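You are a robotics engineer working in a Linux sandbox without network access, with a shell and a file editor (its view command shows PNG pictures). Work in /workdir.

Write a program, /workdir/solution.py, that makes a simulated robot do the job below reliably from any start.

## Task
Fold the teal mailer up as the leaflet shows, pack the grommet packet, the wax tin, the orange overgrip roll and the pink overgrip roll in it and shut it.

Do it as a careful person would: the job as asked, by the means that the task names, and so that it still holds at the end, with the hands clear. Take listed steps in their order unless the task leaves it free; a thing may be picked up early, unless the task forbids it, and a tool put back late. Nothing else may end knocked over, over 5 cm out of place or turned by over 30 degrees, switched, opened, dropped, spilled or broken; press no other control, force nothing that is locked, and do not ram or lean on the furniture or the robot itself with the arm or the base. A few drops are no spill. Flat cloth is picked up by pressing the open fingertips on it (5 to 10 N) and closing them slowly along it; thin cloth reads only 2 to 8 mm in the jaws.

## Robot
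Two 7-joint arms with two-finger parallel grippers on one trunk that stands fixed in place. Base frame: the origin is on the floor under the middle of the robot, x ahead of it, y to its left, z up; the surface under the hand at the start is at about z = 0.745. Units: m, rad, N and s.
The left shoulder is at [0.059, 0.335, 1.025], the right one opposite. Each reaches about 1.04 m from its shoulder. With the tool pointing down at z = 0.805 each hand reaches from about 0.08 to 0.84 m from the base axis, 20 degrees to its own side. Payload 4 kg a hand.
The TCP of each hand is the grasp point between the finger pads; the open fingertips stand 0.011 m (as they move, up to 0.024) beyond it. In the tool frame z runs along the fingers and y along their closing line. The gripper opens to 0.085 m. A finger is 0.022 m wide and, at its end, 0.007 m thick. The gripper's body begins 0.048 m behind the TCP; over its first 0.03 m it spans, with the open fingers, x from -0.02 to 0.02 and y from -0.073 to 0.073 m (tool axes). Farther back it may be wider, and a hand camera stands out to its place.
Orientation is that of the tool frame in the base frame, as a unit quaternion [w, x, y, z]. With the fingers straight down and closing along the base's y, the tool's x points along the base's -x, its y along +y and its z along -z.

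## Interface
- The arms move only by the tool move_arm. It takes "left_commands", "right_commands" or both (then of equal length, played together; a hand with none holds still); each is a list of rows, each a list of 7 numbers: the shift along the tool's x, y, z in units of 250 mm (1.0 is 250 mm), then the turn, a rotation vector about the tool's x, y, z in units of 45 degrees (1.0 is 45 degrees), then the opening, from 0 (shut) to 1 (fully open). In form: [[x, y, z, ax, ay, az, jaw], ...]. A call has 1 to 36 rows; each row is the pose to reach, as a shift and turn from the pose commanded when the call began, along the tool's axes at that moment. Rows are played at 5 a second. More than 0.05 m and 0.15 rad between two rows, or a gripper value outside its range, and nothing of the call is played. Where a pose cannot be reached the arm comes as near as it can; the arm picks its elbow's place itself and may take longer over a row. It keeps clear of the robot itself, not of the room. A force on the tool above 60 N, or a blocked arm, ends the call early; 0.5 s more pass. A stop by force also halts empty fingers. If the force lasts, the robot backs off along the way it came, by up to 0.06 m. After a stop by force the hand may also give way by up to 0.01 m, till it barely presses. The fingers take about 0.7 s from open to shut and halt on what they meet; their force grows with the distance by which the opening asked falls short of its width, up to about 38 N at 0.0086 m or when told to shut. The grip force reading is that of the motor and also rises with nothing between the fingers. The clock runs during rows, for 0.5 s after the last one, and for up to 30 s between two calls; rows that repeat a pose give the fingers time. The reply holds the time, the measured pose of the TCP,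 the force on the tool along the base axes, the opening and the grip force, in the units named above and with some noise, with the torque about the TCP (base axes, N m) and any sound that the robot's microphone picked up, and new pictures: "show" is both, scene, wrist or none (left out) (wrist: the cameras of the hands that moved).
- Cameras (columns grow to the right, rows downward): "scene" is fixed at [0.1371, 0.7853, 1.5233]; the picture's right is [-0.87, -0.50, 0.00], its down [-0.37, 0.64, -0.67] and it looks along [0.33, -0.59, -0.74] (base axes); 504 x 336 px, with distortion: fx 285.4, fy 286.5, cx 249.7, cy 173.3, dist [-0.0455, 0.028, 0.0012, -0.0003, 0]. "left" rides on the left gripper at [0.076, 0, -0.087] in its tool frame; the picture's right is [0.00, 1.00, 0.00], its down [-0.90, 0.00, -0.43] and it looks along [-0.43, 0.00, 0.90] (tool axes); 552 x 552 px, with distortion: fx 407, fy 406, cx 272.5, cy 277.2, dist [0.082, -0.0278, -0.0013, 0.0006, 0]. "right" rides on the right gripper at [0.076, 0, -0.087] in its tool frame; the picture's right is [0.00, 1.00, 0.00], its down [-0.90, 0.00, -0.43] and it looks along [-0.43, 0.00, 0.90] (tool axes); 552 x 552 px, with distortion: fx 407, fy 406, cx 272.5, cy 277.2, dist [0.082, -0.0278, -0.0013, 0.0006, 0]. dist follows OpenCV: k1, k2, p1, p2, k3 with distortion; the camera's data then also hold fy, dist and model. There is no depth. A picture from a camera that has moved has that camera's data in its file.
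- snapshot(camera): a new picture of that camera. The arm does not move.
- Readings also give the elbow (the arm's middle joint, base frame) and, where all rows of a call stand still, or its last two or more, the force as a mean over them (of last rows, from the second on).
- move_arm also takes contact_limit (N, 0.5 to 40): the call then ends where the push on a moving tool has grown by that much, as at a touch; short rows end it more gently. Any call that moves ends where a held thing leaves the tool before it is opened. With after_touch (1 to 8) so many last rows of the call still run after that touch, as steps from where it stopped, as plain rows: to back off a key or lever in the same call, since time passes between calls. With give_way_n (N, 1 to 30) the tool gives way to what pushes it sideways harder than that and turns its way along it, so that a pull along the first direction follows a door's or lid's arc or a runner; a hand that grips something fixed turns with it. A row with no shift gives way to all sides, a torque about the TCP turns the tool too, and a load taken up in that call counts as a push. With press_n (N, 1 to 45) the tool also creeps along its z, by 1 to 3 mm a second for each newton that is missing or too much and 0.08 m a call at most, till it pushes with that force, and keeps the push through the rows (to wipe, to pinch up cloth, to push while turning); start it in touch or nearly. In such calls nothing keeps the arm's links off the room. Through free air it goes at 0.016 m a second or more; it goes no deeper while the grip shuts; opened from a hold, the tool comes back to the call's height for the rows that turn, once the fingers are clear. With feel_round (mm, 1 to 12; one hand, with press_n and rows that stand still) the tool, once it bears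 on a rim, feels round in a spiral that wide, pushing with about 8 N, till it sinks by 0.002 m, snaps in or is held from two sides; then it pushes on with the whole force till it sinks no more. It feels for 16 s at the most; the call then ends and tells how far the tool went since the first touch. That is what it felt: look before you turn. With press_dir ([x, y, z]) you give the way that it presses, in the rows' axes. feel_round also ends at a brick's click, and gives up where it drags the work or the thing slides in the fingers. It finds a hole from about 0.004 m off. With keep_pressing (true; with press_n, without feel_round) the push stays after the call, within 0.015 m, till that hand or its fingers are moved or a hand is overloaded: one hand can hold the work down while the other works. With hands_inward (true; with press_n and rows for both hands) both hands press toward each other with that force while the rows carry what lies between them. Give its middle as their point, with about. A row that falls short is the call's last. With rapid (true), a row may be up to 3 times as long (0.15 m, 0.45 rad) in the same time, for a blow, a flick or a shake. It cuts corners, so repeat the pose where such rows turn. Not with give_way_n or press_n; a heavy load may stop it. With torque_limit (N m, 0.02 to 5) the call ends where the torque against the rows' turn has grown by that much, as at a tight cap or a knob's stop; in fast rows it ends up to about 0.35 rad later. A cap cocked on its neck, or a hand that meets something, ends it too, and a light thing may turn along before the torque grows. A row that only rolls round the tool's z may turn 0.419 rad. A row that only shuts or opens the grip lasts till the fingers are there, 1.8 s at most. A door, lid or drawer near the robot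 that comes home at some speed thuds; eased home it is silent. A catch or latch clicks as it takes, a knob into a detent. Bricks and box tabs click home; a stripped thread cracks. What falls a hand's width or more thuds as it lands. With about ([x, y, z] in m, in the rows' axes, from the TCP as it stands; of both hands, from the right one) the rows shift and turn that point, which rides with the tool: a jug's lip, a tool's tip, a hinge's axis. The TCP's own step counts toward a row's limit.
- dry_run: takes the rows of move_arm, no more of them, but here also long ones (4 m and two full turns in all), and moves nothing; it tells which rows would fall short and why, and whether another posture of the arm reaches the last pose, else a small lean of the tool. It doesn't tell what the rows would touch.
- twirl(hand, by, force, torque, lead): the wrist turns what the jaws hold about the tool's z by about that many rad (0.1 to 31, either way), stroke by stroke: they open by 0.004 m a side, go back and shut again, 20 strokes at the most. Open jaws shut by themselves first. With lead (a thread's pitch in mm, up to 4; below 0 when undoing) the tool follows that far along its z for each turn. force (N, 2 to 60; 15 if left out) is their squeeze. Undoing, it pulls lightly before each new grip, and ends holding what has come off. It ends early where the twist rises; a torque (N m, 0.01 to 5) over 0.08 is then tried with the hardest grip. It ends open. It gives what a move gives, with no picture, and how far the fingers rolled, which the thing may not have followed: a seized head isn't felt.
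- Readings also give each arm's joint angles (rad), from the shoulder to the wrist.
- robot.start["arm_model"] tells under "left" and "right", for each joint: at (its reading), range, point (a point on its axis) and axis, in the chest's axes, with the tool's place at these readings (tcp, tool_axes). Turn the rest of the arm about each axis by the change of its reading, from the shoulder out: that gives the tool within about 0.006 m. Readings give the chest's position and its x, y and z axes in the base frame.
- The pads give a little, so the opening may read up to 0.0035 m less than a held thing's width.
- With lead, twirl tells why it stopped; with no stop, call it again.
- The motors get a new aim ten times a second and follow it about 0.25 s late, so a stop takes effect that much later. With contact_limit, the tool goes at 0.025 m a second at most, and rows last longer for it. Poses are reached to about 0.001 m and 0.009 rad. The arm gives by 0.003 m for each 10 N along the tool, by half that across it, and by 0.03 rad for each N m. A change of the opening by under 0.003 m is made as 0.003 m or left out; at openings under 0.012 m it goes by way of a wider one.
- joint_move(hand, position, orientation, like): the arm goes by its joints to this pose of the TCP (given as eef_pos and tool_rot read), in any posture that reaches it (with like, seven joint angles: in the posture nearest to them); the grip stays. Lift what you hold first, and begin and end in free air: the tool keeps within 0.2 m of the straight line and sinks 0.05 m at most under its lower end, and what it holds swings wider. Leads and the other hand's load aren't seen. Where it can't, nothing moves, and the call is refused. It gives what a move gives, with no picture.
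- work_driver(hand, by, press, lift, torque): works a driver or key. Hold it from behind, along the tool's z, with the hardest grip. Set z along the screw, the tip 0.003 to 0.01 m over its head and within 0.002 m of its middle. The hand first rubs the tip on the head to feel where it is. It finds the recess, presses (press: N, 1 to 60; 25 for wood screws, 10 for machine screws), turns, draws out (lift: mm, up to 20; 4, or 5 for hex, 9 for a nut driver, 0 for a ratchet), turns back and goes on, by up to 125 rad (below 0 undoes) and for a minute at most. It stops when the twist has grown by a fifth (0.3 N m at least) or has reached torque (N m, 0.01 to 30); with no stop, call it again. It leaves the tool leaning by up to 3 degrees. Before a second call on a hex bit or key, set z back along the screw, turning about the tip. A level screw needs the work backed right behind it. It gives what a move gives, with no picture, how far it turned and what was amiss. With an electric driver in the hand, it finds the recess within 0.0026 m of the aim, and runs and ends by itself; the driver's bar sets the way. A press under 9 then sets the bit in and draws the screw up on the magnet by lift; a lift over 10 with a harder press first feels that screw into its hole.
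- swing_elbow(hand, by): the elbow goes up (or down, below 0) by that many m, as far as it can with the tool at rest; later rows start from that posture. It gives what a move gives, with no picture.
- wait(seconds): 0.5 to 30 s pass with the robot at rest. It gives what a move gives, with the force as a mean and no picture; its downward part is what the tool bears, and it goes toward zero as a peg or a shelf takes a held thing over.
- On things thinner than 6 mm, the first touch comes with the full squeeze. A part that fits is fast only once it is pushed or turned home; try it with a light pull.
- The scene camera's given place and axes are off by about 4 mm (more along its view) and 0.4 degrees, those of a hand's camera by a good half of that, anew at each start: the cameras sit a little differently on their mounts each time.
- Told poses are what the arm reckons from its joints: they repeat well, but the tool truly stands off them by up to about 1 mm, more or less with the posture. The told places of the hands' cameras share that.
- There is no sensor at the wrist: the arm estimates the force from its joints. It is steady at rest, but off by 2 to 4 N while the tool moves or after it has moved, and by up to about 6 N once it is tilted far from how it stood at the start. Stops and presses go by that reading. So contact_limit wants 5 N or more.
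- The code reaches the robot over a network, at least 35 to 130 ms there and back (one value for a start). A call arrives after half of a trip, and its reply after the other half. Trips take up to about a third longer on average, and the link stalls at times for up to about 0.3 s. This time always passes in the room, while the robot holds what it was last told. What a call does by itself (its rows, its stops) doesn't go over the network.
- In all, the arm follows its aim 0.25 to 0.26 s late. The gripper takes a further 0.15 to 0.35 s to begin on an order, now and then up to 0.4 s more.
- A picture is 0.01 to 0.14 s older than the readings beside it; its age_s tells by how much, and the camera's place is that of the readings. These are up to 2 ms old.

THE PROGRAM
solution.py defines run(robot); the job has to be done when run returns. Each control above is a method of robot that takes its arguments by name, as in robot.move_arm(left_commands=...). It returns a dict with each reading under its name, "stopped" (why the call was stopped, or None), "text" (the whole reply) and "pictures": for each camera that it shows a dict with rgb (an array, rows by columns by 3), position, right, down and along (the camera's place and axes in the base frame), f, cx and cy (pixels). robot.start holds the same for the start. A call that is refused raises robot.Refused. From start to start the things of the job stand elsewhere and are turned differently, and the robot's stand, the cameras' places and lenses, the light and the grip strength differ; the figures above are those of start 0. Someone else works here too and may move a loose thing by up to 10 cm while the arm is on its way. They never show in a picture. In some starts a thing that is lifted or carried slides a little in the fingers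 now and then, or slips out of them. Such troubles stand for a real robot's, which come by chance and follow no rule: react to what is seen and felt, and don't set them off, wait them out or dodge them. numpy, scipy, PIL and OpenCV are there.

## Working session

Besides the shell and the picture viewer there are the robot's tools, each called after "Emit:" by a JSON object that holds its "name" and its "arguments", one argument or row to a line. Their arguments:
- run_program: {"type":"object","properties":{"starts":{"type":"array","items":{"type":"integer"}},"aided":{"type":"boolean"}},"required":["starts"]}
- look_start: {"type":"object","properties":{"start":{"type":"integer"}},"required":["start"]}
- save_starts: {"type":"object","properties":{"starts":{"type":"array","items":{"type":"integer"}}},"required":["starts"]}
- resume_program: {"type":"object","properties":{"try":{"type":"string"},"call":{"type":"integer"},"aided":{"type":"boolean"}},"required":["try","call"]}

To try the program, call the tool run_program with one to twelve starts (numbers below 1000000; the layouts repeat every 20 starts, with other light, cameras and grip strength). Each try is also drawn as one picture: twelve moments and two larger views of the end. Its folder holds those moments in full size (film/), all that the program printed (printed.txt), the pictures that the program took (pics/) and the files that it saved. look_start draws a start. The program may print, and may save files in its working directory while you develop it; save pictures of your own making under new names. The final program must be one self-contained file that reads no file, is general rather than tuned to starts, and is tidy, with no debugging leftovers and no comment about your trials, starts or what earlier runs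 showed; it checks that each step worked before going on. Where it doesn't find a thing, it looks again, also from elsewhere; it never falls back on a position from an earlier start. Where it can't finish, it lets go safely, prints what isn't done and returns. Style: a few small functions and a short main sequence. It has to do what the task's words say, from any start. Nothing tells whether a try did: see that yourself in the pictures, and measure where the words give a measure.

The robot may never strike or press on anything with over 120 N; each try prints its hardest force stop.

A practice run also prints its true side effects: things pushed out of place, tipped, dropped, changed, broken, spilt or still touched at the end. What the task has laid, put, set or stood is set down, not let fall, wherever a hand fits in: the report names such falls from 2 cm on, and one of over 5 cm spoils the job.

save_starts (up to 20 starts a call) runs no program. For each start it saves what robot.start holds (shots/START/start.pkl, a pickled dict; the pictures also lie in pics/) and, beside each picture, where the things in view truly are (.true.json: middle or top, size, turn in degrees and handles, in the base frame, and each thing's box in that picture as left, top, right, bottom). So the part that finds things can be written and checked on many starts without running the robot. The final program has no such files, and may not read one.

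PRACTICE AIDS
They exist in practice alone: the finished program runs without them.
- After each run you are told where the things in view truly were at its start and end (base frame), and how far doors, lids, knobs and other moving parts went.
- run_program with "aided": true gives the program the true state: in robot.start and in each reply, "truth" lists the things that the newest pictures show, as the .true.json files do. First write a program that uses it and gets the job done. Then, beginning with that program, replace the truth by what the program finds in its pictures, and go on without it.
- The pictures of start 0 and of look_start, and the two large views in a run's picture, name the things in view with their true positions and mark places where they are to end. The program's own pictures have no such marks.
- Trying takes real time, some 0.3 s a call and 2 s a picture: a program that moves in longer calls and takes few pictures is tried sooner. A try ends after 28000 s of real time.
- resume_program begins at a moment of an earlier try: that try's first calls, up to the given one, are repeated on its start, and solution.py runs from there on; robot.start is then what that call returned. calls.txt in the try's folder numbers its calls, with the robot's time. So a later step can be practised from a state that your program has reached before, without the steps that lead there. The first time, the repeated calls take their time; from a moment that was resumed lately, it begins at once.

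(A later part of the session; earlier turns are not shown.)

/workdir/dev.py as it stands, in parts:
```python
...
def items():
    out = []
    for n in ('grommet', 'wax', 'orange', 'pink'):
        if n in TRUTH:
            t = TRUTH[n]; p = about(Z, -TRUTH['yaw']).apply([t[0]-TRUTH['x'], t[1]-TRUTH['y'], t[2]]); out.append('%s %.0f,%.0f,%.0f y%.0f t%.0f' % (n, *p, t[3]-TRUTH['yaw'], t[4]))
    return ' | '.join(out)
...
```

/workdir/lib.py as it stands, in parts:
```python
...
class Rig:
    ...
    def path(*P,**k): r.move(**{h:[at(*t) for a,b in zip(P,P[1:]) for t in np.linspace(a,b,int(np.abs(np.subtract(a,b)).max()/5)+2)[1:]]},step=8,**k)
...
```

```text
truly, parts that move: teal mailer right back ear turns from 90 (shut) to 0 (open) degrees: 0 at the start, -1.2 to 156.1 on the way, 89.6 at the end; teal mailer right outer wall turns from 90 (shut) to 0 (open) degrees: 0 at the start, 0 to 90.6 on the way, 89.6 at the end; teal mailer back wall turns from 90 (shut) to 0 (open) degrees: -0 at the start, -0.1 to 92.1 on the way, 91.1 at the end; teal mailer right wall top turns from 90 (shut) to 0 (open) degrees: 0 at the start, 0 to 99.3 on the way, 92.4 at the end; teal mailer right lid wing turns from 90 (shut) to 0 (open) degrees: 0 at the start, 0 to 90.1 on the way, 89 at the end; teal mailer right inner wall turns from 90 (shut) to 0 (open) degrees: 0 at the start, 0 to 105.2 on the way, 86.9 at the end; teal mailer lid turns from 90 (shut) to 0 (open) degrees: 0 at the start, -1.6 to 89.8 on the way, 89.8 at the end; teal mailer right front ear turns from 90 (shut) to 0 (open) degrees: -0 at the start, -1 to 153.2 on the way, 89.6 at the end
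The mailer is folded, packed and shut.

start 3068: the program ran to its end; ended at 788 s after 480 calls; force stops 1, the hardest at 60 N; side effects: none; picture: runs/083_start3068/film.png
truly, at the start (base frame, m): teal mailer middle [0.361, 0.313, 0.746], turned -85.0 degrees; grommet packet middle [0.426, -0.178, 0.765], turned -134.0 degrees; teal mailer inside top [0.365, 0.313, 0.748], turned -85.0 degrees; wax tin middle [0.363, -0.234, 0.764], turned -138.0 degrees; orange overgrip roll middle [0.359, -0.104, 0.767], turned -138.0 degrees; pink overgrip roll middle [0.296, -0.16, 0.767], turned -118.0 degrees; teal mailer lid middle [0.555, 0.329, 0.746], turned to 0.0 degrees (shut 90.0, open 0.0); teal mailer back wall middle [0.459, 0.321, 0.746], turned to -0.0 degrees (shut 90.0, open 0.0); teal mailer left lid wing middle [0.547, 0.444, 0.746], turned to 0.0 degrees (shut 90.0, open 0.0); teal mailer left back ear middle [0.446, 0.45, 0.746], turned to 0.0 degrees (shut 90.0, open 0.0); teal mailer tuck flap middle [0.647, 0.337, 0.746], turned to -0.0 degrees (shut 90.0, open 0.0); teal mailer right lid wing middle [0.566, 0.214, 0.746], turned to 0.0 degrees (shut 90.0, open 0.0); teal mailer right back ear middle [0.468, 0.191, 0.746], turned to 0.0 degrees (shut 90.0, open 0.0); teal mailer left outer wall middle [0.35, 0.447, 0.746], turned to 0.0 degrees (shut 90.0, open 0.0); order board middle [0.362, -0.17, 0.749], turned -138.0 degrees; teal mailer left wall top middle [0.347, 0.482, 0.746], turned to 0.0 degrees (shut 90.0, open 0.0)
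truly, at the end (base frame, m): teal mailer middle [0.544, 0.165, 0.746], turned -86.0 degrees; teal mailer right wall top middle [0.551, 0.065, 0.809], turned to 92.0 degrees (shut 90.0, open 0.0); teal mailer left wall top middle [0.537, 0.265, 0.809], turned to 91.1 degrees (shut 90.0, open 0.0); teal mailer right lid wing middle [0.549, 0.073, 0.785], turned to 89.0 degrees (shut 90.0, open 0.0); teal mailer right front ear middle [0.514, 0.063, 0.777], turned to 89.6 degrees (shut 90.0, open 0.0); teal mailer left lid wing middle [0.537, 0.257, 0.785], turned to 89.0 degrees (shut 90.0, open 0.0); teal mailer left front ear middle [0.5, 0.262, 0.777], turned to 89.6 degrees (shut 90.0, open 0.0); teal mailer lid middle [0.544, 0.165, 0.809], turned to 89.6 degrees (shut 90.0, open 0.0); teal mailer right outer wall middle [0.551, 0.062, 0.778], turned to 89.6 degrees (shut 90.0, open 0.0); teal mailer right inner wall middle [0.551, 0.069, 0.778], turned to 87.4 degrees (shut 90.0, open 0.0); teal mailer left outer wall middle [0.537, 0.268, 0.778], turned to 89.6 degrees (shut 90.0, open 0.0); teal mailer left inner wall middle [0.538, 0.261, 0.778], turned to 88.2 degrees (shut 90.0, open 0.0); teal mailer tuck flap middle [0.48, 0.161, 0.779], turned to 90.0 degrees (shut 90.0, open 0.0); teal mailer front wall middle [0.477, 0.16, 0.778], turned to 89.1 degrees (shut 90.0, open 0.0); teal mailer back wall middle [0.61, 0.169, 0.778], turned to 91.2 degrees (shut 90.0, open 0.0); order board middle [0.362, -0.171, 0.749], turned -138.0 degrees
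truly, parts that move: teal mailer lid turns from 90 (shut) to 0 (open) degrees: 0 at the start, -2.4 to 89.6 on the way, 89.6 at the end; teal mailer back wall turns from 90 (shut) to 0 (open) degrees: -0 at the start, -0.1 to 95.7 on the way, 91.2 at the end; teal mailer left lid wing turns from 90 (shut) to 0 (open) degrees: 0 at the start, 0 to 90.8 on the way, 89 at the end; teal mailer left back ear turns from 90 (shut) to 0 (open) degrees: 0 at the start, -1.4 to 155.5 on the way, 89.9 at the end; teal mailer tuck flap turns from 90 (shut) to 0 (open) degrees: -0 at the start, -0 to 111.2 on the way, 90 at the end; teal mailer right lid wing turns from 90 (shut) to 0 (open) degrees: 0 at the start, 0 to 90.5 on the way, 89 at the end; teal mailer right back ear turns from 90 (shut) to 0 (open) degrees: 0 at the start, -1.3 to 152.6 on the way, 89.6 at the end; teal mailer left outer wall turns from 90 (shut) to 0 (open) degrees: 0 at the start, 0 to 92.7 on the way, 89.6 at the end
Setback in 'stand_side': stopped in row 8 (left hand): the force on the tool passed its limit at 60 N (the readings are from after the stop); the commanded pose is now the measured one.
The mailer is folded, packed and shut.

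start 3089: the program ran to its end; ended at 772 s after 470 calls; force stops 0; side effects: none; picture: runs/083_start3089/film.png
truly, at the start (base frame, m): teal mailer middle [0.361, 0.22, 0.746], turned -90.0 degrees; grommet packet middle [0.417, -0.265, 0.765], turned -158.0 degrees; teal mailer inside top [0.365, 0.22, 0.748], turned -90.0 degrees; wax tin middle [0.337, -0.292, 0.764], turned -162.0 degrees; orange overgrip roll middle [0.385, -0.17, 0.767], turned -162.0 degrees; pink overgrip roll middle [0.305, -0.197, 0.767], turned -142.0 degrees; order board middle [0.362, -0.233, 0.749], turned -162.0 degrees; red scrap tray middle [0.491, -0.475, 0.759], turned -90.0 degrees; teal mailer right back ear middle [0.458, 0.09, 0.746], turned to 0.0 degrees (shut 90.0, open 0.0); teal mailer back wall middle [0.459, 0.22, 0.746], turned to -0.0 degrees (shut 90.0, open 0.0); teal mailer right outer wall middle [0.361, 0.085, 0.746], turned to 0.0 degrees (shut 90.0, open 0.0); teal mailer right wall top middle [0.361, 0.05, 0.746], turned to 0.0 degrees (shut 90.0, open 0.0); teal mailer right lid wing middle [0.557, 0.105, 0.746], turned to 0.0 degrees (shut 90.0, open 0.0); teal mailer lid middle [0.555, 0.22, 0.746], turned to 0.0 degrees (shut 90.0, open 0.0); teal mailer right inner wall middle [0.361, 0.016, 0.746], turned to 0.0 degrees (shut 90.0, open 0.0); teal mailer right front ear middle [0.264, 0.09, 0.746], turned to -0.0 degrees (shut 90.0, open 0.0)
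truly, at the end (base frame, m): teal mailer middle [0.543, 0.163, 0.746], turned -86.0 degrees; teal mailer right wall top middle [0.549, 0.063, 0.809], turned to 91.9 degrees (shut 90.0, open 0.0); teal mailer left wall top middle [0.536, 0.263, 0.809], turned to 91.0 degrees (shut 90.0, open 0.0); teal mailer right lid wing middle [0.548, 0.071, 0.784], turned to 89.0 degrees (shut 90.0, open 0.0); teal mailer right front ear middle [0.512, 0.061, 0.777], turned to 89.6 degrees (shut 90.0, open 0.0); teal mailer left lid wing middle [0.536, 0.255, 0.784], turned to 89.0 degrees (shut 90.0, open 0.0); teal mailer left front ear middle [0.5, 0.261, 0.777], turned to 89.6 degrees (shut 90.0, open 0.0); teal mailer right outer wall middle [0.549, 0.06, 0.778], turned to 89.6 degrees (shut 90.0, open 0.0); teal mailer lid middle [0.543, 0.163, 0.808], turned to 90.3 degrees (shut 90.0, open 0.0); teal mailer right inner wall middle [0.549, 0.067, 0.778], turned to 87.4 degrees (shut 90.0, open 0.0); teal mailer left outer wall middle [0.536, 0.266, 0.778], turned to 89.6 degrees (shut 90.0, open 0.0); teal mailer left inner wall middle [0.537, 0.259, 0.778], turned to 88.3 degrees (shut 90.0, open 0.0); teal mailer tuck flap middle [0.479, 0.159, 0.778], turned to 89.3 degrees (shut 90.0, open 0.0); teal mailer front wall middle [0.476, 0.159, 0.778], turned to 89.2 degrees (shut 90.0, open 0.0); teal mailer back wall middle [0.608, 0.167, 0.778], turned to 91.1 degrees (shut 90.0, open 0.0); mailer leaflet middle [0.807, 0.249, 0.878], turned -100.0 degrees
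truly, parts that move: teal mailer right back ear turns from 90 (shut) to 0 (open) degrees: 0 at the start, -1.2 to 153 on the way, 89.6 at the end; teal mailer back wall turns from 90 (shut) to 0 (open) degrees: -0 at the start, -0.1 to 94.9 on the way, 91.1 at the end; teal mailer right outer wall turns from 90 (shut) to 0 (open) degrees: 0 at the start, 0 to 90.4 on the way, 89.6 at the end; teal mailer right wall top turns from 90 (shut) to 0 (open) degrees: 0 at the start, 0 to 98.8 on the way, 91.9 at the end; teal mailer right lid wing turns from 90 (shut) to 0 (open) degrees: 0 at the start, -0.3 to 90.3 on the way, 89 at the end; teal mailer lid turns from 90 (shut) to 0 (open) degrees: 0 at the start, -2.1 to 90.3 on the way, 90.3 at the end; teal mailer right inner wall turns from 90 (shut) to 0 (open) degrees: 0 at the start, 0 to 104.2 on the way, 87.4 at the end; teal mailer right front ear turns from 90 (shut) to 0 (open) degrees: -0 at the start, -0.9 to 155 on the way, 89.6 at the end
The mailer is folded, packed and shut.

start 3110: the program ran to its end; ended at 761 s after 458 calls; force stops 0; side effects: none; picture: runs/083_start3110/film.png
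truly, at the start (base frame, m): teal mailer middle [0.416, 0.162, 0.746], turned -86.0 degrees; grommet packet middle [0.487, -0.274, 0.765], turned -113.0 degrees; teal mailer inside top [0.42, 0.162, 0.748], turned -86.0 degrees; wax tin middle [0.449, -0.349, 0.764], turned -117.0 degrees; orange overgrip roll middle [0.397, -0.229, 0.767], turned -117.0 degrees; pink overgrip roll middle [0.36, -0.304, 0.767], turned -97.0 degrees; teal mailer right outer wall middle [0.424, 0.027, 0.746], turned to 0.0 degrees (shut 90.0, open 0.0); teal mailer right back ear middle [0.52, 0.038, 0.746], turned to 0.0 degrees (shut 90.0, open 0.0); teal mailer back wall middle [0.514, 0.168, 0.746], turned to -0.0 degrees (shut 90.0, open 0.0); teal mailer right wall top middle [0.426, -0.008, 0.746], turned to 0.0 degrees (shut 90.0, open 0.0); order board middle [0.425, -0.29, 0.749], turned -117.0 degrees; teal mailer right front ear middle [0.327, 0.026, 0.746], turned to -0.0 degrees (shut 90.0, open 0.0); teal mailer right inner wall middle [0.428, -0.042, 0.746], turned to 0.0 degrees (shut 90.0, open 0.0); teal mailer front wall middle [0.318, 0.156, 0.746], turned to 0.0 degrees (shut 90.0, open 0.0); red scrap tray middle [0.541, -0.525, 0.759], turned -90.0 degrees; teal mailer right lid wing middle [0.619, 0.058, 0.746], turned to 0.0 degrees (shut 90.0, open 0.0)
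truly, at the end (base frame, m): teal mailer middle [0.543, 0.166, 0.746], turned -86.0 degrees; teal mailer right wall top middle [0.55, 0.066, 0.809], turned to 92.5 degrees (shut 90.0, open 0.0); teal mailer left wall top middle [0.537, 0.266, 0.809], turned to 91.0 degrees (shut 90.0, open 0.0); teal mailer right lid wing middle [0.549, 0.073, 0.785], turned to 89.0 degrees (shut 90.0, open 0.0); teal mailer right front ear middle [0.513, 0.063, 0.777], turned to 89.6 degrees (shut 90.0, open 0.0); teal mailer left lid wing middle [0.537, 0.258, 0.785], turned to 89.0 degrees (shut 90.0, open 0.0); teal mailer right outer wall middle [0.55, 0.062, 0.778], turned to 89.6 degrees (shut 90.0, open 0.0); teal mailer lid middle [0.544, 0.166, 0.808], turned to 90.2 degrees (shut 90.0, open 0.0); teal mailer left front ear middle [0.5, 0.263, 0.777], turned to 89.6 degrees (shut 90.0, open 0.0); teal mailer right inner wall middle [0.55, 0.07, 0.778], turned to 86.8 degrees (shut 90.0, open 0.0); teal mailer left outer wall middle [0.536, 0.269, 0.778], turned to 89.6 degrees (shut 90.0, open 0.0); teal mailer left inner wall middle [0.537, 0.262, 0.778], turned to 88.4 degrees (shut 90.0, open 0.0); teal mailer tuck flap middle [0.48, 0.162, 0.779], turned to 89.4 degrees (shut 90.0, open 0.0); teal mailer front wall middle [0.477, 0.161, 0.778], turned to 89.5 degrees (shut 90.0, open 0.0); teal mailer back wall middle [0.609, 0.17, 0.778], turned to 90.9 degrees (shut 90.0, open 0.0); mailer leaflet middle [0.852, 0.148, 0.878], turned -97.0 degrees
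truly, parts that move: teal mailer right outer wall turns from 90 (shut) to 0 (open) degrees: 0 at the start, 0 to 90.8 on the way, 89.6 at the end; teal mailer right back ear turns from 90 (shut) to 0 (open) degrees: 0 at the start, -1.2 to 153.7 on the way, 89.6 at the end; teal mailer back wall turns from 90 (shut) to 0 (open) degrees: -0 at the start, -0.1 to 95 on the way, 90.9 at the end; teal mailer right wall top turns from 90 (shut) to 0 (open) degrees: 0 at the start, 0 to 99.4 on the way, 92.5 at the end; teal mailer right front ear turns from 90 (shut) to 0 (open) degrees: -0 at the start, -0.8 to 155 on the way, 89.6 at the end; teal mailer right inner wall turns from 90 (shut) to 0 (open) degrees: 0 at the start, 0 to 107.9 on the way, 86.8 at the end; teal mailer front wall turns from 90 (shut) to 0 (open) degrees: 0 at the start, 0 to 90.5 on the way, 89.5 at the end; teal mailer right lid wing turns from 90 (shut) to 0 (open) degrees: 0 at the start, 0 to 90.2 on the way, 89 at the end
The mailer is folded, packed and shut.

start 3134: the program ran to its end; ended at 778 s after 479 calls; force stops 0; side effects: none; picture: runs/083_start3134/film.png
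truly, at the start (base frame, m): teal mailer middle [0.359, 0.202, 0.746], turned -91.0 degrees; grommet packet middle [0.38, -0.124, 0.765], turned -99.0 degrees; teal mailer inside top [0.363, 0.202, 0.748], turned -91.0 degrees; wax tin middle [0.361, -0.205, 0.764], turned -103.0 degrees; orange overgrip roll middle [0.282, -0.101, 0.767], turned -103.0 degrees; pink overgrip roll middle [0.263, -0.183, 0.767], turned -83.0 degrees; teal mailer back wall middle [0.457, 0.199, 0.746], turned to -0.0 degrees (shut 90.0, open 0.0); order board middle [0.324, -0.154, 0.749], turned -103.0 degrees; teal mailer right back ear middle [0.452, 0.07, 0.746], turned to 0.0 degrees (shut 90.0, open 0.0); teal mailer lid middle [0.553, 0.197, 0.746], turned to 0.0 degrees (shut 90.0, open 0.0); teal mailer right outer wall middle [0.355, 0.067, 0.746], turned to 0.0 degrees (shut 90.0, open 0.0); teal mailer left back ear middle [0.459, 0.329, 0.746], turned to 0.0 degrees (shut 90.0, open 0.0); teal mailer front wall middle [0.261, 0.204, 0.746], turned to 0.0 degrees (shut 90.0, open 0.0); teal mailer left outer wall middle [0.362, 0.337, 0.746], turned to 0.0 degrees (shut 90.0, open 0.0); teal mailer right wall top middle [0.355, 0.032, 0.746], turned to 0.0 degrees (shut 90.0, open 0.0); teal mailer right lid wing middle [0.552, 0.081, 0.746], turned to 0.0 degrees (shut 90.0, open 0.0)
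truly, at the end (base frame, m): teal mailer middle [0.544, 0.165, 0.746], turned -86.0 degrees; teal mailer right wall top middle [0.551, 0.065, 0.809], turned to 92.7 degrees (shut 90.0, open 0.0); teal mailer left wall top middle [0.537, 0.265, 0.809], turned to 91.7 degrees (shut 90.0, open 0.0); teal mailer right lid wing middle [0.55, 0.073, 0.785], turned to 89.0 degrees (shut 90.0, open 0.0); teal mailer right front ear middle [0.514, 0.063, 0.777], turned to 89.6 degrees (shut 90.0, open 0.0); teal mailer left lid wing middle [0.537, 0.257, 0.785], turned to 89.0 degrees (shut 90.0, open 0.0); teal mailer left front ear middle [0.5, 0.263, 0.777], turned to 89.6 degrees (shut 90.0, open 0.0); teal mailer lid middle [0.545, 0.165, 0.809], turned to 90.2 degrees (shut 90.0, open 0.0); teal mailer right outer wall middle [0.551, 0.062, 0.778], turned to 89.6 degrees (shut 90.0, open 0.0); teal mailer right inner wall middle [0.55, 0.069, 0.778], turned to 86.6 degrees (shut 90.0, open 0.0); teal mailer left outer wall middle [0.537, 0.269, 0.778], turned to 89.6 degrees (shut 90.0, open 0.0); teal mailer left inner wall middle [0.537, 0.261, 0.778], turned to 87.6 degrees (shut 90.0, open 0.0); teal mailer tuck flap middle [0.48, 0.161, 0.78], turned to 89.4 degrees (shut 90.0, open 0.0); teal mailer front wall middle [0.477, 0.161, 0.778], turned to 89.3 degrees (shut 90.0, open 0.0); teal mailer back wall middle [0.61, 0.17, 0.778], turned to 90.6 degrees (shut 90.0, open 0.0); order board middle [0.324, -0.154, 0.749], turned -103.0 degrees
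truly, parts that move: teal mailer back wall turns from 90 (shut) to 0 (open) degrees: -0 at the start, -0.1 to 95.1 on the way, 90.6 at the end; teal mailer right back ear turns from 90 (shut) to 0 (open) degrees: 0 at the start, -1.3 to 153.2 on the way, 89.6 at the end; teal mailer lid turns from 90 (shut) to 0 (open) degrees: 0 at the start, -2.4 to 90.2 on the way, 90.2 at the end; teal mailer right outer wall turns from 90 (shut) to 0 (open) degrees: 0 at the start, 0 to 90.9 on the way, 89.6 at the end; teal mailer left back ear turns from 90 (shut) to 0 (open) degrees: 0 at the start, -1.3 to 154.6 on the way, 89.8 at the end; teal mailer front wall turns from 90 (shut) to 0 (open) degrees: 0 at the start, 0 to 90.8 on the way, 89.3 at the end; teal mailer left outer wall turns from 90 (shut) to 0 (open) degrees: 0 at the start, 0 to 91.9 on the way, 89.6 at the end; teal mailer right wall top turns from 90 (shut) to 0 (open) degrees: 0 at the start, 0 to 99.2 on the way, 92.7 at the end
Setback in 'pack': the fingers missed the pink overgrip roll.
The mailer is folded, packed and shut.

start 3157: the program ran to its end; ended at 799 s after 467 calls; force stops 0; side effects: none; picture: runs/083_start3157/film.png
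truly, at the start (base frame, m): teal mailer middle [0.366, 0.119, 0.746], turned -108.0 degrees; grommet packet middle [0.534, -0.302, 0.765], turned -154.0 degrees; teal mailer inside top [0.37, 0.117, 0.748], turned -108.0 degrees; wax tin middle [0.456, -0.333, 0.764], turned -158.0 degrees; orange overgrip roll middle [0.497, -0.209, 0.767], turned -158.0 degrees; pink overgrip roll middle [0.419, -0.24, 0.767], turned -138.0 degrees; teal mailer back wall middle [0.459, 0.088, 0.746], turned to -0.0 degrees (shut 90.0, open 0.0); teal mailer lid middle [0.551, 0.059, 0.746], turned to 0.0 degrees (shut 90.0, open 0.0); teal mailer right back ear middle [0.418, -0.035, 0.746], turned to 0.0 degrees (shut 90.0, open 0.0); teal mailer right lid wing middle [0.517, -0.052, 0.746], turned to 0.0 degrees (shut 90.0, open 0.0); teal mailer left back ear middle [0.498, 0.212, 0.746], turned to 0.0 degrees (shut 90.0, open 0.0); teal mailer right outer wall middle [0.324, -0.01, 0.746], turned to 0.0 degrees (shut 90.0, open 0.0); order board middle [0.477, -0.273, 0.749], turned -158.0 degrees; red scrap tray middle [0.491, -0.575, 0.759], turned -90.0 degrees; teal mailer left lid wing middle [0.588, 0.168, 0.746], turned to 0.0 degrees (shut 90.0, open 0.0); teal mailer left outer wall middle [0.408, 0.247, 0.746], turned to 0.0 degrees (shut 90.0, open 0.0)
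truly, at the end (base frame, m): teal mailer middle [0.542, 0.161, 0.746], turned -86.0 degrees; teal mailer right wall top middle [0.548, 0.061, 0.809], turned to 92.8 degrees (shut 90.0, open 0.0); teal mailer left wall top middle [0.536, 0.261, 0.809], turned to 91.3 degrees (shut 90.0, open 0.0); teal mailer right lid wing middle [0.547, 0.069, 0.785], turned to 89.0 degrees (shut 90.0, open 0.0); teal mailer right front ear middle [0.511, 0.059, 0.777], turned to 89.6 degrees (shut 90.0, open 0.0); teal mailer left lid wing middle [0.535, 0.253, 0.785], turned to 89.0 degrees (shut 90.0, open 0.0); teal mailer lid middle [0.542, 0.161, 0.809], turned to 89.8 degrees (shut 90.0, open 0.0); teal mailer right outer wall middle [0.548, 0.058, 0.778], turned to 89.6 degrees (shut 90.0, open 0.0); teal mailer left front ear middle [0.499, 0.259, 0.777], turned to 89.6 degrees (shut 90.0, open 0.0); teal mailer right inner wall middle [0.548, 0.065, 0.778], turned to 86.6 degrees (shut 90.0, open 0.0); teal mailer left outer wall middle [0.536, 0.264, 0.778], turned to 89.6 degrees (shut 90.0, open 0.0); teal mailer left inner wall middle [0.536, 0.257, 0.778], turned to 88.0 degrees (shut 90.0, open 0.0); teal mailer tuck flap middle [0.478, 0.157, 0.78], turned to 89.9 degrees (shut 90.0, open 0.0); teal mailer front wall middle [0.475, 0.157, 0.778], turned to 89.3 degrees (shut 90.0, open 0.0); teal mailer back wall middle [0.608, 0.165, 0.778], turned to 91.0 degrees (shut 90.0, open 0.0); mailer leaflet middle [0.803, 0.132, 0.878], turned -98.0 degrees
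truly, parts that move: teal mailer back wall turns from 90 (shut) to 0 (open) degrees: -0 at the start, -0 to 94.8 on the way, 91 at the end; teal mailer lid turns from 90 (shut) to 0 (open) degrees: 0 at the start, -2.8 to 89.8 on the way, 89.8 at the end; teal mailer right back ear turns from 90 (shut) to 0 (open) degrees: 0 at the start, -1.3 to 153.1 on the way, 89.6 at the end; teal mailer right lid wing turns from 90 (shut) to 0 (open) degrees: 0 at the start, -0.9 to 91.1 on the way, 89 at the end; teal mailer left back ear turns from 90 (shut) to 0 (open) degrees: 0 at the start, -1.4 to 154.6 on the way, 89.8 at the end; teal mailer right outer wall turns from 90 (shut) to 0 (open) degrees: 0 at the start, 0 to 90.4 on the way, 89.6 at the end; teal mailer left lid wing turns from 90 (shut) to 0 (open) degrees: 0 at the start, 0 to 90.9 on the way, 89 at the end; teal mailer left outer wall turns from 90 (shut) to 0 (open) degrees: 0 at the start, 0 to 93.8 on the way, 89.6 at the end
The mailer is folded, packed and shut.

start 3178: the program ran to its end; ended at 758 s after 458 calls; force stops 0; side effects: none; picture: runs/083_start3178/film.png
truly, at the start (base frame, m): teal mailer middle [0.457, 0.237, 0.746], turned -79.0 degrees; grommet packet middle [0.624, -0.186, 0.765], turned -179.0 degrees; teal mailer inside top [0.46, 0.238, 0.748], turned -79.0 degrees; wax tin middle [0.54, -0.181, 0.764], turned 177.0 degrees; orange overgrip roll middle [0.63, -0.086, 0.767], turned 177.0 degrees; pink overgrip roll middle [0.546, -0.081, 0.767], turned -163.0 degrees; order board middle [0.585, -0.136, 0.749], turned 177.0 degrees; teal mailer back wall middle [0.553, 0.256, 0.746], turned to -0.0 degrees (shut 90.0, open 0.0); teal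 mailer left outer wall middle [0.43, 0.369, 0.746], turned to 0.0 degrees (shut 90.0, open 0.0); teal mailer front wall middle [0.361, 0.218, 0.746], turned to 0.0 degrees (shut 90.0, open 0.0); teal mailer left back ear middle [0.526, 0.383, 0.746], turned to 0.0 degrees (shut 90.0, open 0.0); teal mailer left wall top middle [0.423, 0.404, 0.746], turned to 0.0 degrees (shut 90.0, open 0.0); teal mailer right outer wall middle [0.483, 0.105, 0.746], turned to 0.0 degrees (shut 90.0, open 0.0); teal mailer left front ear middle [0.336, 0.345, 0.746], turned to -0.0 degrees (shut 90.0, open 0.0); teal mailer right inner wall middle [0.497, 0.037, 0.746], turned to 0.0 degrees (shut 90.0, open 0.0); teal mailer right back ear middle [0.577, 0.129, 0.746], turned to 0.0 degrees (shut 90.0, open 0.0)
truly, at the end (base frame, m): teal mailer middle [0.544, 0.163, 0.746], turned -86.0 degrees; teal mailer right wall top middle [0.55, 0.063, 0.809], turned to 93.0 degrees (shut 90.0, open 0.0); teal mailer left wall top middle [0.537, 0.263, 0.809], turned to 91.3 degrees (shut 90.0, open 0.0); teal mailer right lid wing middle [0.549, 0.071, 0.784], turned to 89.0 degrees (shut 90.0, open 0.0); teal mailer right front ear middle [0.513, 0.06, 0.777], turned to 89.6 degrees (shut 90.0, open 0.0); teal mailer left lid wing middle [0.537, 0.255, 0.784], turned to 89.0 degrees (shut 90.0, open 0.0); teal mailer right outer wall middle [0.551, 0.06, 0.778], turned to 89.6 degrees (shut 90.0, open 0.0); teal mailer lid middle [0.544, 0.163, 0.808], turned to 90.3 degrees (shut 90.0, open 0.0); teal mailer right inner wall middle [0.55, 0.067, 0.778], turned to 86.4 degrees (shut 90.0, open 0.0); teal mailer left front ear middle [0.5, 0.26, 0.777], turned to 89.6 degrees (shut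 90.0, open 0.0); teal mailer left outer wall middle [0.537, 0.266, 0.778], turned to 89.6 degrees (shut 90.0, open 0.0); teal mailer left inner wall middle [0.537, 0.259, 0.778], turned to 88.0 degrees (shut 90.0, open 0.0); teal mailer tuck flap middle [0.48, 0.159, 0.778], turned to 89.3 degrees (shut 90.0, open 0.0); teal mailer front wall middle [0.477, 0.158, 0.778], turned to 89.1 degrees (shut 90.0, open 0.0); teal mailer back wall middle [0.609, 0.167, 0.778], turned to 91.2 degrees (shut 90.0, open 0.0); order board middle [0.585, -0.136, 0.749], turned 177.0 degrees
truly, parts that move: teal mailer back wall turns from 90 (shut) to 0 (open) degrees: -0 at the start, -0.1 to 93.8 on the way, 91.2 at the end; teal mailer left outer wall turns from 90 (shut) to 0 (open) degrees: 0 at the start, 0 to 93.2 on the way, 89.6 at the end; teal mailer front wall turns from 90 (shut) to 0 (open) degrees: 0 at the start, 0 to 90.9 on the way, 89.1 at the end; teal mailer left back ear turns from 90 (shut) to 0 (open) degrees: 0 at the start, -1.2 to 156.5 on the way, 90 at the end; teal mailer left wall top turns from 90 (shut) to 0 (open) degrees: 0 at the start, 0 to 99.1 on the way, 91.3 at the end; teal mailer right outer wall turns from 90 (shut) to 0 (open) degrees: 0 at the start, 0 to 90.4 on the way, 89.6 at the end; teal mailer left front ear turns from 90 (shut) to 0 (open) degrees: -0 at the start, -0.8 to 155.6 on the way, 89.6 at the end; teal mailer right inner wall turns from 90 (shut) to 0 (open) degrees: 0 at the start, -0.1 to 102.8 on the way, 86.4 at the end
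The mailer is folded, packed and shut.

start 3195: the program ran to its end; ended at 757 s after 465 calls; force stops 1, the hardest at 60 N; side effects: none; picture: runs/083_start3195/film.png
truly, at the start (base frame, m): teal mailer middle [0.361, 0.266, 0.746], turned -93.0 degrees; grommet packet middle [0.406, -0.172, 0.765], turned 98.0 degrees; teal mailer inside top [0.365, 0.266, 0.748], turned -93.0 degrees; wax tin middle [0.401, -0.089, 0.764], turned 94.0 degrees; orange overgrip roll middle [0.506, -0.166, 0.767], turned 94.0 degrees; pink overgrip roll middle [0.501, -0.082, 0.767], turned 114.0 degrees; teal mailer back wall middle [0.459, 0.261, 0.746], turned to -0.0 degrees (shut 90.0, open 0.0); teal mailer lid middle [0.555, 0.255, 0.746], turned to 0.0 degrees (shut 90.0, open 0.0); teal mailer right lid wing middle [0.55, 0.14, 0.746], turned to 0.0 degrees (shut 90.0, open 0.0); teal mailer right back ear middle [0.45, 0.131, 0.746], turned to 0.0 degrees (shut 90.0, open 0.0); order board middle [0.451, -0.127, 0.749], turned 94.0 degrees; teal mailer tuck flap middle [0.647, 0.25, 0.746], turned to -0.0 degrees (shut 90.0, open 0.0); teal mailer left lid wing middle [0.563, 0.37, 0.746], turned to 0.0 degrees (shut 90.0, open 0.0); teal mailer right outer wall middle [0.353, 0.132, 0.746], turned to 0.0 degrees (shut 90.0, open 0.0); teal mailer left back ear middle [0.465, 0.39, 0.746], turned to 0.0 degrees (shut 90.0, open 0.0); teal mailer right wall top middle [0.351, 0.097, 0.746], turned to 0.0 degrees (shut 90.0, open 0.0)
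truly, at the end (base frame, m): teal mailer middle [0.544, 0.165, 0.746], turned -86.0 degrees; teal mailer right wall top middle [0.551, 0.065, 0.809], turned to 93.0 degrees (shut 90.0, open 0.0); teal mailer left wall top middle [0.537, 0.265, 0.809], turned to 91.6 degrees (shut 90.0, open 0.0); teal mailer right lid wing middle [0.55, 0.073, 0.784], turned to 89.0 degrees (shut 90.0, open 0.0); teal mailer right front ear middle [0.515, 0.062, 0.777], turned to 89.6 degrees (shut 90.0, open 0.0); teal mailer left lid wing middle [0.537, 0.257, 0.784], turned to 89.0 degrees (shut 90.0, open 0.0); teal mailer right outer wall middle [0.552, 0.062, 0.778], turned to 89.6 degrees (shut 90.0, open 0.0); teal mailer left front ear middle [0.5, 0.262, 0.777], turned to 89.6 degrees (shut 90.0, open 0.0); teal mailer lid middle [0.545, 0.165, 0.808], turned to 90.4 degrees (shut 90.0, open 0.0); teal mailer right inner wall middle [0.551, 0.069, 0.778], turned to 86.3 degrees (shut 90.0, open 0.0); teal mailer left outer wall middle [0.537, 0.268, 0.778], turned to 89.6 degrees (shut 90.0, open 0.0); teal mailer left inner wall middle [0.537, 0.261, 0.778], turned to 87.7 degrees (shut 90.0, open 0.0); teal mailer tuck flap middle [0.48, 0.16, 0.778], turned to 89.2 degrees (shut 90.0, open 0.0); teal mailer front wall middle [0.477, 0.16, 0.778], turned to 89.4 degrees (shut 90.0, open 0.0); teal mailer back wall middle [0.61, 0.17, 0.778], turned to 91.0 degrees (shut 90.0, open 0.0); order board middle [0.452, -0.127, 0.749], turned 94.0 degrees
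truly, parts that move: teal mailer back wall turns from 90 (shut) to 0 (open) degrees: -0 at the start, -0.1 to 93.9 on the way, 91 at the end; teal mailer lid turns from 90 (shut) to 0 (open) degrees: 0 at the start, -1.6 to 90.4 on the way, 90.4 at the end; teal mailer right lid wing turns from 90 (shut) to 0 (open) degrees: 0 at the start, 0 to 90.3 on the way, 89 at the end; teal mailer right back ear turns from 90 (shut) to 0 (open) degrees: 0 at the start, -1.2 to 155.1 on the way, 89.6 at the end; teal mailer tuck flap turns from 90 (shut) to 0 (open) degrees: -0 at the start, -0 to 113.9 on the way, 89.2 at the end; teal mailer left lid wing turns from 90 (shut) to 0 (open) degrees: 0 at the start, 0 to 90.5 on the way, 89 at the end; teal mailer right outer wall turns from 90 (shut) to 0 (open) degrees: 0 at the start, 0 to 90.5 on the way, 89.6 at the end; teal mailer left back ear turns from 90 (shut) to 0 (open) degrees: 0 at the start, -1.2 to 155.5 on the way, 89.9 at the end
Setback in 'stand_side': stopped in row 7 (left hand): the force on the tool passed its limit at 60 N (the readings are from after the stop); the commanded pose is now the measured one.
The mailer is folded, packed and shut.

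start 3213: the program ran to its end; ended at 778 s after 476 calls; force stops 0; side effects: none; picture: runs/083_start3213/film.png
truly, at the start (base frame, m): teal mailer middle [0.365, 0.25, 0.746], turned -101.0 degrees; grommet packet middle [0.425, -0.108, 0.765], turned 8.0 degrees; teal mailer inside top [0.368, 0.249, 0.748], turned -101.0 degrees; wax tin middle [0.509, -0.102, 0.764], turned 4.0 degrees; orange overgrip roll middle [0.431, -0.208, 0.767], turned 4.0 degrees; pink overgrip roll middle [0.515, -0.202, 0.767], turned 24.0 degrees; teal mailer back wall middle [0.461, 0.231, 0.746], turned to -0.0 degrees (shut 90.0, open 0.0); teal mailer lid middle [0.555, 0.212, 0.746], turned to 0.0 degrees (shut 90.0, open 0.0); teal mailer right lid wing middle [0.534, 0.098, 0.746], turned to 0.0 degrees (shut 90.0, open 0.0); teal mailer right back ear middle [0.434, 0.104, 0.746], turned to 0.0 degrees (shut 90.0, open 0.0); teal mailer left lid wing middle [0.579, 0.325, 0.746], turned to 0.0 degrees (shut 90.0, open 0.0); teal mailer tuck flap middle [0.646, 0.194, 0.746], turned to -0.0 degrees (shut 90.0, open 0.0); teal mailer left back ear middle [0.485, 0.358, 0.746], turned to 0.0 degrees (shut 90.0, open 0.0); teal mailer right outer wall middle [0.338, 0.117, 0.746], turned to 0.0 degrees (shut 90.0, open 0.0); teal mailer left outer wall middle [0.391, 0.382, 0.746], turned to 0.0 degrees (shut 90.0, open 0.0); teal mailer right wall top middle [0.331, 0.083, 0.746], turned to 0.0 degrees (shut 90.0, open 0.0)
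truly, at the end (base frame, m): teal mailer middle [0.544, 0.166, 0.746], turned -86.0 degrees; teal mailer right wall top middle [0.551, 0.066, 0.809], turned to 92.6 degrees (shut 90.0, open 0.0); teal mailer left wall top middle [0.538, 0.266, 0.809], turned to 91.7 degrees (shut 90.0, open 0.0); teal mailer right lid wing middle [0.55, 0.073, 0.784], turned to 89.0 degrees (shut 90.0, open 0.0); teal mailer right front ear middle [0.514, 0.063, 0.777], turned to 89.6 degrees (shut 90.0, open 0.0); teal mailer left lid wing middle [0.538, 0.258, 0.784], turned to 89.0 degrees (shut 90.0, open 0.0); teal mailer right outer wall middle [0.551, 0.062, 0.778], turned to 89.6 degrees (shut 90.0, open 0.0); teal mailer left front ear middle [0.501, 0.263, 0.777], turned to 89.6 degrees (shut 90.0, open 0.0); teal mailer lid middle [0.545, 0.166, 0.808], turned to 90.6 degrees (shut 90.0, open 0.0); teal mailer right inner wall middle [0.551, 0.07, 0.778], turned to 86.7 degrees (shut 90.0, open 0.0); teal mailer left outer wall middle [0.538, 0.269, 0.778], turned to 89.6 degrees (shut 90.0, open 0.0); teal mailer left inner wall middle [0.538, 0.262, 0.778], turned to 87.7 degrees (shut 90.0, open 0.0); teal mailer tuck flap middle [0.481, 0.161, 0.778], turned to 89.0 degrees (shut 90.0, open 0.0); teal mailer front wall middle [0.478, 0.161, 0.778], turned to 89.2 degrees (shut 90.0, open 0.0); teal mailer back wall middle [0.61, 0.17, 0.778], turned to 91.0 degrees (shut 90.0, open 0.0); order board middle [0.47, -0.153, 0.749], turned 4.0 degrees
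truly, parts that move: teal mailer back wall turns from 90 (shut) to 0 (open) degrees: -0 at the start, -0.1 to 94.6 on the way, 91 at the end; teal mailer lid turns from 90 (shut) to 0 (open) degrees: 0 at the start, -1.9 to 90.6 on the way, 90.6 at the end; teal mailer right lid wing turns from 90 (shut) to 0 (open) degrees: 0 at the start, 0 to 90.2 on the way, 89 at the end; teal mailer right back ear turns from 90 (shut) to 0 (open) degrees: 0 at the start, -1.3 to 153.6 on the way, 89.6 at the end; teal mailer left lid wing turns from 90 (shut) to 0 (open) degrees: 0 at the start, 0 to 90.5 on the way, 89 at the end; teal mailer tuck flap turns from 90 (shut) to 0 (open) degrees: -0 at the start, -0 to 109.3 on the way, 89 at the end; teal mailer left back ear turns from 90 (shut) to 0 (open) degrees: 0 at the start, -1.3 to 154.5 on the way, 89.9 at the end; teal mailer right outer wall turns from 90 (shut) to 0 (open) degrees: 0 at the start, 0 to 90.6 on the way, 89.6 at the end
Setback in 'pack': the fingers missed the orange overgrip roll.
The mailer is folded, packed and shut.

start 3220: the program ran to its end; ended at 778 s after 444 calls; force stops 0; side effects: none; picture: runs/083_start3220/film.png
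truly, at the start (base frame, m): teal mailer middle [0.356, 0.292, 0.746], turned -71.0 degrees; grommet packet middle [0.403, -0.127, 0.765], turned -50.0 degrees; teal mailer inside top [0.36, 0.293, 0.748], turned -71.0 degrees; wax tin middle [0.453, -0.195, 0.764], turned -54.0 degrees; orange overgrip roll middle [0.322, -0.187, 0.767], turned -54.0 degrees; pink overgrip roll middle [0.372, -0.254, 0.767], turned -34.0 degrees; order board middle [0.389, -0.19, 0.749], turned -54.0 degrees; teal mailer right outer wall middle [0.4, 0.164, 0.746], turned to 0.0 degrees (shut 90.0, open 0.0); teal mailer right wall top middle [0.411, 0.131, 0.746], turned to 0.0 degrees (shut 90.0, open 0.0); teal mailer right back ear middle [0.49, 0.2, 0.746], turned to 0.0 degrees (shut 90.0, open 0.0); teal mailer right inner wall middle [0.422, 0.098, 0.746], turned to 0.0 degrees (shut 90.0, open 0.0); teal mailer right front ear middle [0.307, 0.137, 0.746], turned to -0.0 degrees (shut 90.0, open 0.0); red scrap tray middle [0.491, -0.425, 0.759], turned -90.0 degrees; teal mailer back wall middle [0.449, 0.323, 0.746], turned to -0.0 degrees (shut 90.0, open 0.0); teal mailer right lid wing middle [0.579, 0.246, 0.746], turned to 0.0 degrees (shut 90.0, open 0.0); teal mailer front wall middle [0.264, 0.26, 0.746], turned to 0.0 degrees (shut 90.0, open 0.0)
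truly, at the end (base frame, m): teal mailer middle [0.543, 0.165, 0.746], turned -86.0 degrees; teal mailer right wall top middle [0.549, 0.065, 0.809], turned to 93.1 degrees (shut 90.0, open 0.0); teal mailer left wall top middle [0.537, 0.265, 0.809], turned to 91.5 degrees (shut 90.0, open 0.0); teal mailer right lid wing middle [0.548, 0.073, 0.784], turned to 89.0 degrees (shut 90.0, open 0.0); teal mailer right front ear middle [0.512, 0.063, 0.777], turned to 89.6 degrees (shut 90.0, open 0.0); teal mailer left lid wing middle [0.536, 0.257, 0.784], turned to 89.0 degrees (shut 90.0, open 0.0); teal mailer right outer wall middle [0.55, 0.062, 0.778], turned to 89.6 degrees (shut 90.0, open 0.0); teal mailer lid middle [0.543, 0.165, 0.808], turned to 90.2 degrees (shut 90.0, open 0.0); teal mailer right inner wall middle [0.549, 0.069, 0.778], turned to 86.3 degrees (shut 90.0, open 0.0); teal mailer left front ear middle [0.5, 0.263, 0.777], turned to 89.6 degrees (shut 90.0, open 0.0); teal mailer left outer wall middle [0.536, 0.269, 0.778], turned to 89.6 degrees (shut 90.0, open 0.0); teal mailer left inner wall middle [0.537, 0.261, 0.778], turned to 87.8 degrees (shut 90.0, open 0.0); teal mailer tuck flap middle [0.479, 0.161, 0.778], turned to 89.4 degrees (shut 90.0, open 0.0); teal mailer front wall middle [0.476, 0.161, 0.778], turned to 89.2 degrees (shut 90.0, open 0.0); teal mailer back wall middle [0.609, 0.169, 0.778], turned to 91.2 degrees (shut 90.0, open 0.0); mailer leaflet middle [0.798, 0.293, 0.878], turned -91.0 degrees
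truly, parts that move: teal mailer right outer wall turns from 90 (shut) to 0 (open) degrees: 0 at the start, 0 to 90.4 on the way, 89.6 at the end; teal mailer right wall top turns from 90 (shut) to 0 (open) degrees: 0 at the start, 0 to 99.2 on the way, 93.1 at the end; teal mailer right back ear turns from 90 (shut) to 0 (open) degrees: 0 at the start, -1.3 to 153.3 on the way, 89.6 at the end; teal mailer right inner wall turns from 90 (shut) to 0 (open) degrees: 0 at the start, 0 to 104.1 on the way, 86.3 at the end; teal mailer right front ear turns from 90 (shut) to 0 (open) degrees: -0 at the start, -0.8 to 156.4 on the way, 89.6 at the end; teal mailer back wall turns from 90 (shut) to 0 (open) degrees: -0 at the start, -0 to 94.8 on the way, 91.2 at the end; teal mailer right lid wing turns from 90 (shut) to 0 (open) degrees: 0 at the start, -0.1 to 90.1 on the way, 89 at the end; teal mailer front wall turns from 90 (shut) to 0 (open) degrees: 0 at the start, 0 to 91.1 on the way, 89.2 at the end
The mailer is folded, packed and shut.
```

```bash
cd /workdir && cat sheet.py && python3 sheet.py 083 && head -30 runs/083_start3068/calls.txt
```

```text
"sheet.py RUN: packed and shut pictures of a batch"
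from PIL import Image, ImageDraw
import glob, os, sys
D=sorted(glob.glob(f'runs/{sys.argv[1]}_start*'))
W,H=220,184
im=Image.new('RGB',(W*6,H*4))
for i,d in enumerate(D):
    fs=sorted(glob.glob(d+'/pics/*.png'))
    nums={int(n.split('_')[0]):n.split('_')[1] for n in (os.path.basename(f)[:-4] for f in fs)}
    k=max(k for k,v in nums.items() if v=='right' and (k-1) not in nums and (k+1) not in nums)
    p=Image.open(f'{d}/pics/{k:03d}_right.png').convert('RGB').crop((100,80,460,380)).resize((W,H))
    ImageDraw.Draw(p).text((4,4),d.split('start')[1],fill=(255,0,0))
    im.paste(p,(2*W*(i%3),H*(i//3)))
    p=Image.open(sorted(glob.glob(d+'/pics/*_right.png'))[-1]).convert('RGB').crop((110,60,440,335)).resize((W,H))
    im.paste(p,(2*W*(i%3)+W,H*(i//3)))
im.save('/tmp/sheet.png')
1 1.3 s joint_move
2 17.8 s joint_move
3 20.8 s move_arm
4 21.6 s joint_move
5 22.4 s joint_move
6 22.4 s snapshot
7 22.5 s snapshot
8 25.4 s move_arm
9 26.9 s joint_move
10 27.7 s joint_move
11 27.8 s snapshot
12 27.8 s snapshot
13 30.0 s move_arm
14 31.1 s joint_move
15 31.8 s joint_move
16 31.9 s snapshot
17 31.9 s snapshot
18 36.4 s move_arm
19 36.5 s snapshot
20 36.5 s snapshot
21 36.6 s snapshot
22 38.3 s move_arm
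23 39.8 s move_arm
24 41.4 s move_arm
25 42.9 s move_arm
26 44.4 s move_arm
27 45.8 s move_arm
28 46.5 s move_arm
29 47.9 s move_arm
30 53.0 s move_arm
```

View /tmp/sheet.png

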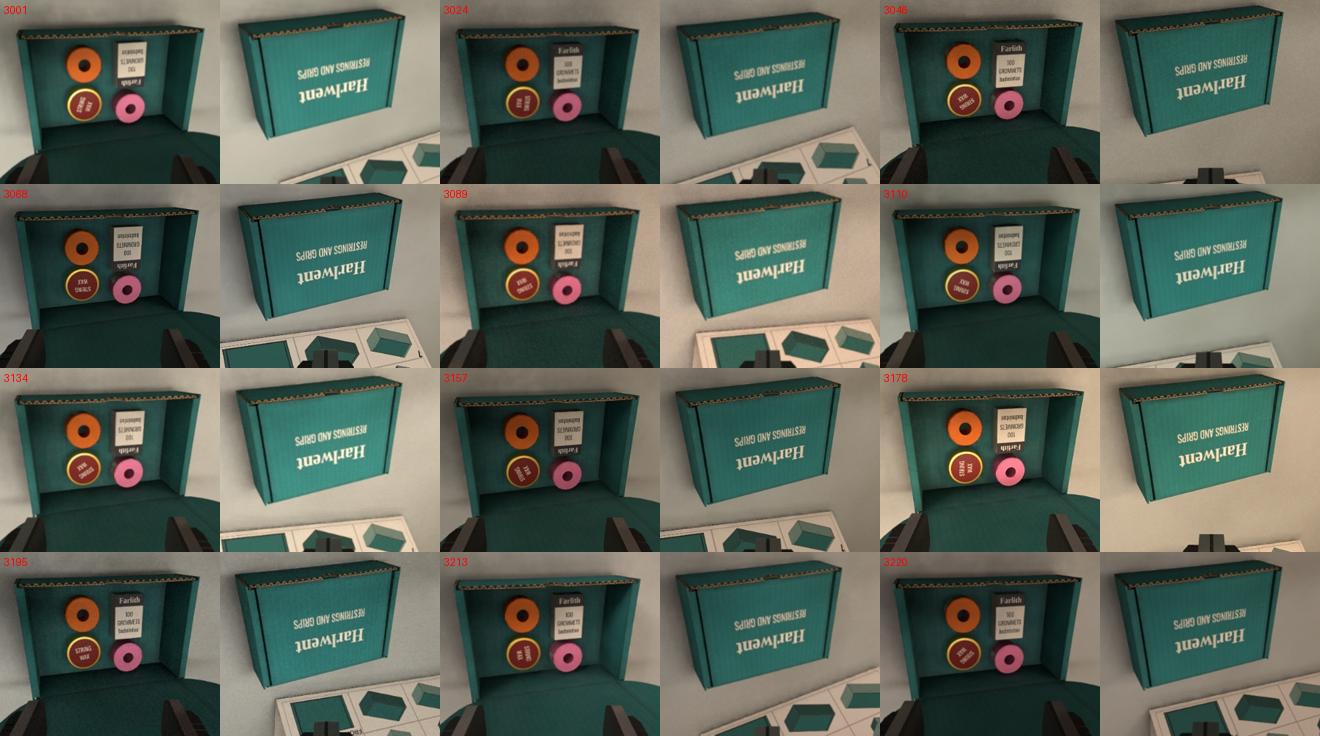

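```bash
cd /workdir && cat picks.py; for d in runs/083_start*; do python3 - $d <<'E'
import sys,glob,os
d=sys.argv[1]
fs=sorted(glob.glob(d+'/pics/*.png'),key=lambda f:int(os.path.basename(f).split('_')[0]))
s=''.join(os.path.basename(f).split('_')[1][0] for f in fs if not os.path.basename(f).startswith('000'))
s=s.replace('slr','C').replace('lr','L')
print(d[-4:],s)
E
done; ls runs/083_start3089
```

```text
"picks.py TRY: right camera pictures of the packing"
from PIL import Image, ImageDraw
import glob, os, sys
d='runs/'+sys.argv[1]
nums={int(n.split('_')[0]):n.split('_')[1] for n in (os.path.basename(f)[:-4] for f in glob.glob(d+'/pics/*.png'))}
ks=[k for k,v in sorted(nums.items()) if v=='right' and k>280 and (k-1) not in nums][:int(sys.argv[2]) if len(sys.argv)>2 else 99]
W=276; im=Image.new('RGB',(W*5,W*((len(ks)+4)//5)))
for i,k in enumerate(ks):
    p=Image.open(f'{d}/pics/{k:03d}_right.png').convert('RGB').resize((W,W)); ImageDraw.Draw(p).text((4,4),str(k),fill=(255,255,0)); im.paste(p,(W*(i%5),W*(i//5)))
im.save('/tmp/picks.png')
3001 LLLCLCLCLCLCLCLCLCLCsrLCLCLrrrLLrrrLLrrrLLrrrLLCLCLCLCL
3024 LLLCLCLCLCLCLCLCLCLCsrLCLCLrrrLLrrrLLrrrLLrrrLLCLCLCLCL
3046 LLLCLCLCLCLCLCLCLCLCsrLCLCLrrrLLrrrLLrrrLLrrrLLCLCLCLCL
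3068 LLLCLCLCLCLCLCLCLCLCLCsrLCLCLCLrrrLLrrrLLrrrLLrrrLLCLCLCLCL
3089 LLLCLCLCLCLCLCLCLCLCLCsrLCLCLCLrrrLLrrrLLrrrLLrrrLLCLCLCLCL
3110 LLLCLCLCLCLCLCLCLCLCsrLCLCLCLrrrLLrrrLLrrrLLrrrLLCLCLCLCL
3134 LLLCLCLCLCLCLCLCLCLCsrLCLCLCLrrrLLrrrLLrrrLLrrrLrrrLLCLCLCLCL
3157 LLLCLCLCLCLCLCLCLCLCsrLCLCLCLrrrrrrLLrrrLLrrrLLrrrLLCLCLCLCL
3178 LLLCLCLCLCLCLCLCLCLCsrLCLCLCLrrrLLrrrLLrrrLLrrrLLCLCLCLCL
3195 LLLCLCLCLCLCLCLCLCLCLCsrLCLCLrrrLLrrrLLrrrLLrrrLLCLCLCLCL
3213 LLLCLCLCLCLCLCLCLCLCsrLCLCLCLrrrLLrrrLLrrrLrrrLLrrrLLCLCLCLCL
3220 LLLCLCLCLCLCLCLCLCLCsrLCLCLrrrLLrrrLLrrrLLrrrLLCLCLCLCL
calls.txt
film
film.png
pics
printed.txt
solution.py
```

```bash
cd /workdir && python3 - <<'E'
from PIL import Image, ImageDraw
import glob, os
rows=[]
for s,sl in (('3157',slice(0,7)),('3134',slice(12,19)),('3213',slice(8,15))):
    d='runs/083_start'+s
    nums={int(n.split('_')[0]):n.split('_')[1] for n in (os.path.basename(f)[:-4] for f in glob.glob(d+'/pics/*.png'))}
    ks=[k for k,v in sorted(nums.items()) if v=='right' and k>280 and (k-1) not in nums]
    print(s,ks)
    rows.append((s,d,ks))
W=220
pick={'3157':rows[0][2][:6],'3134':rows[1][2][-9:-3],'3213':rows[2][2][-12:-6]}
im=Image.new('RGB',(W*6,W*3))
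for j,(s,d,ks) in enumerate(rows):
    for i,k in enumerate(pick[s]):
        p=Image.open(f'{d}/pics/{k:03d}_right.png').convert('RGB').resize((W,W)); ImageDraw.Draw(p).text((4,4),f'{s}:{k}',fill=(255,255,0)); im.paste(p,(W*i,W*j))
im.save('/tmp/picks.png')
E
```

```text
3157 [321, 324, 328, 331, 335, 349, 358, 362, 376, 385, 389, 403, 412, 416, 430]
3134 [323, 327, 341, 351, 355, 368, 378, 382, 396, 405, 409, 425, 429, 442]
3213 [320, 324, 338, 348, 352, 366, 375, 379, 395, 399, 412, 422, 426, 439]
```

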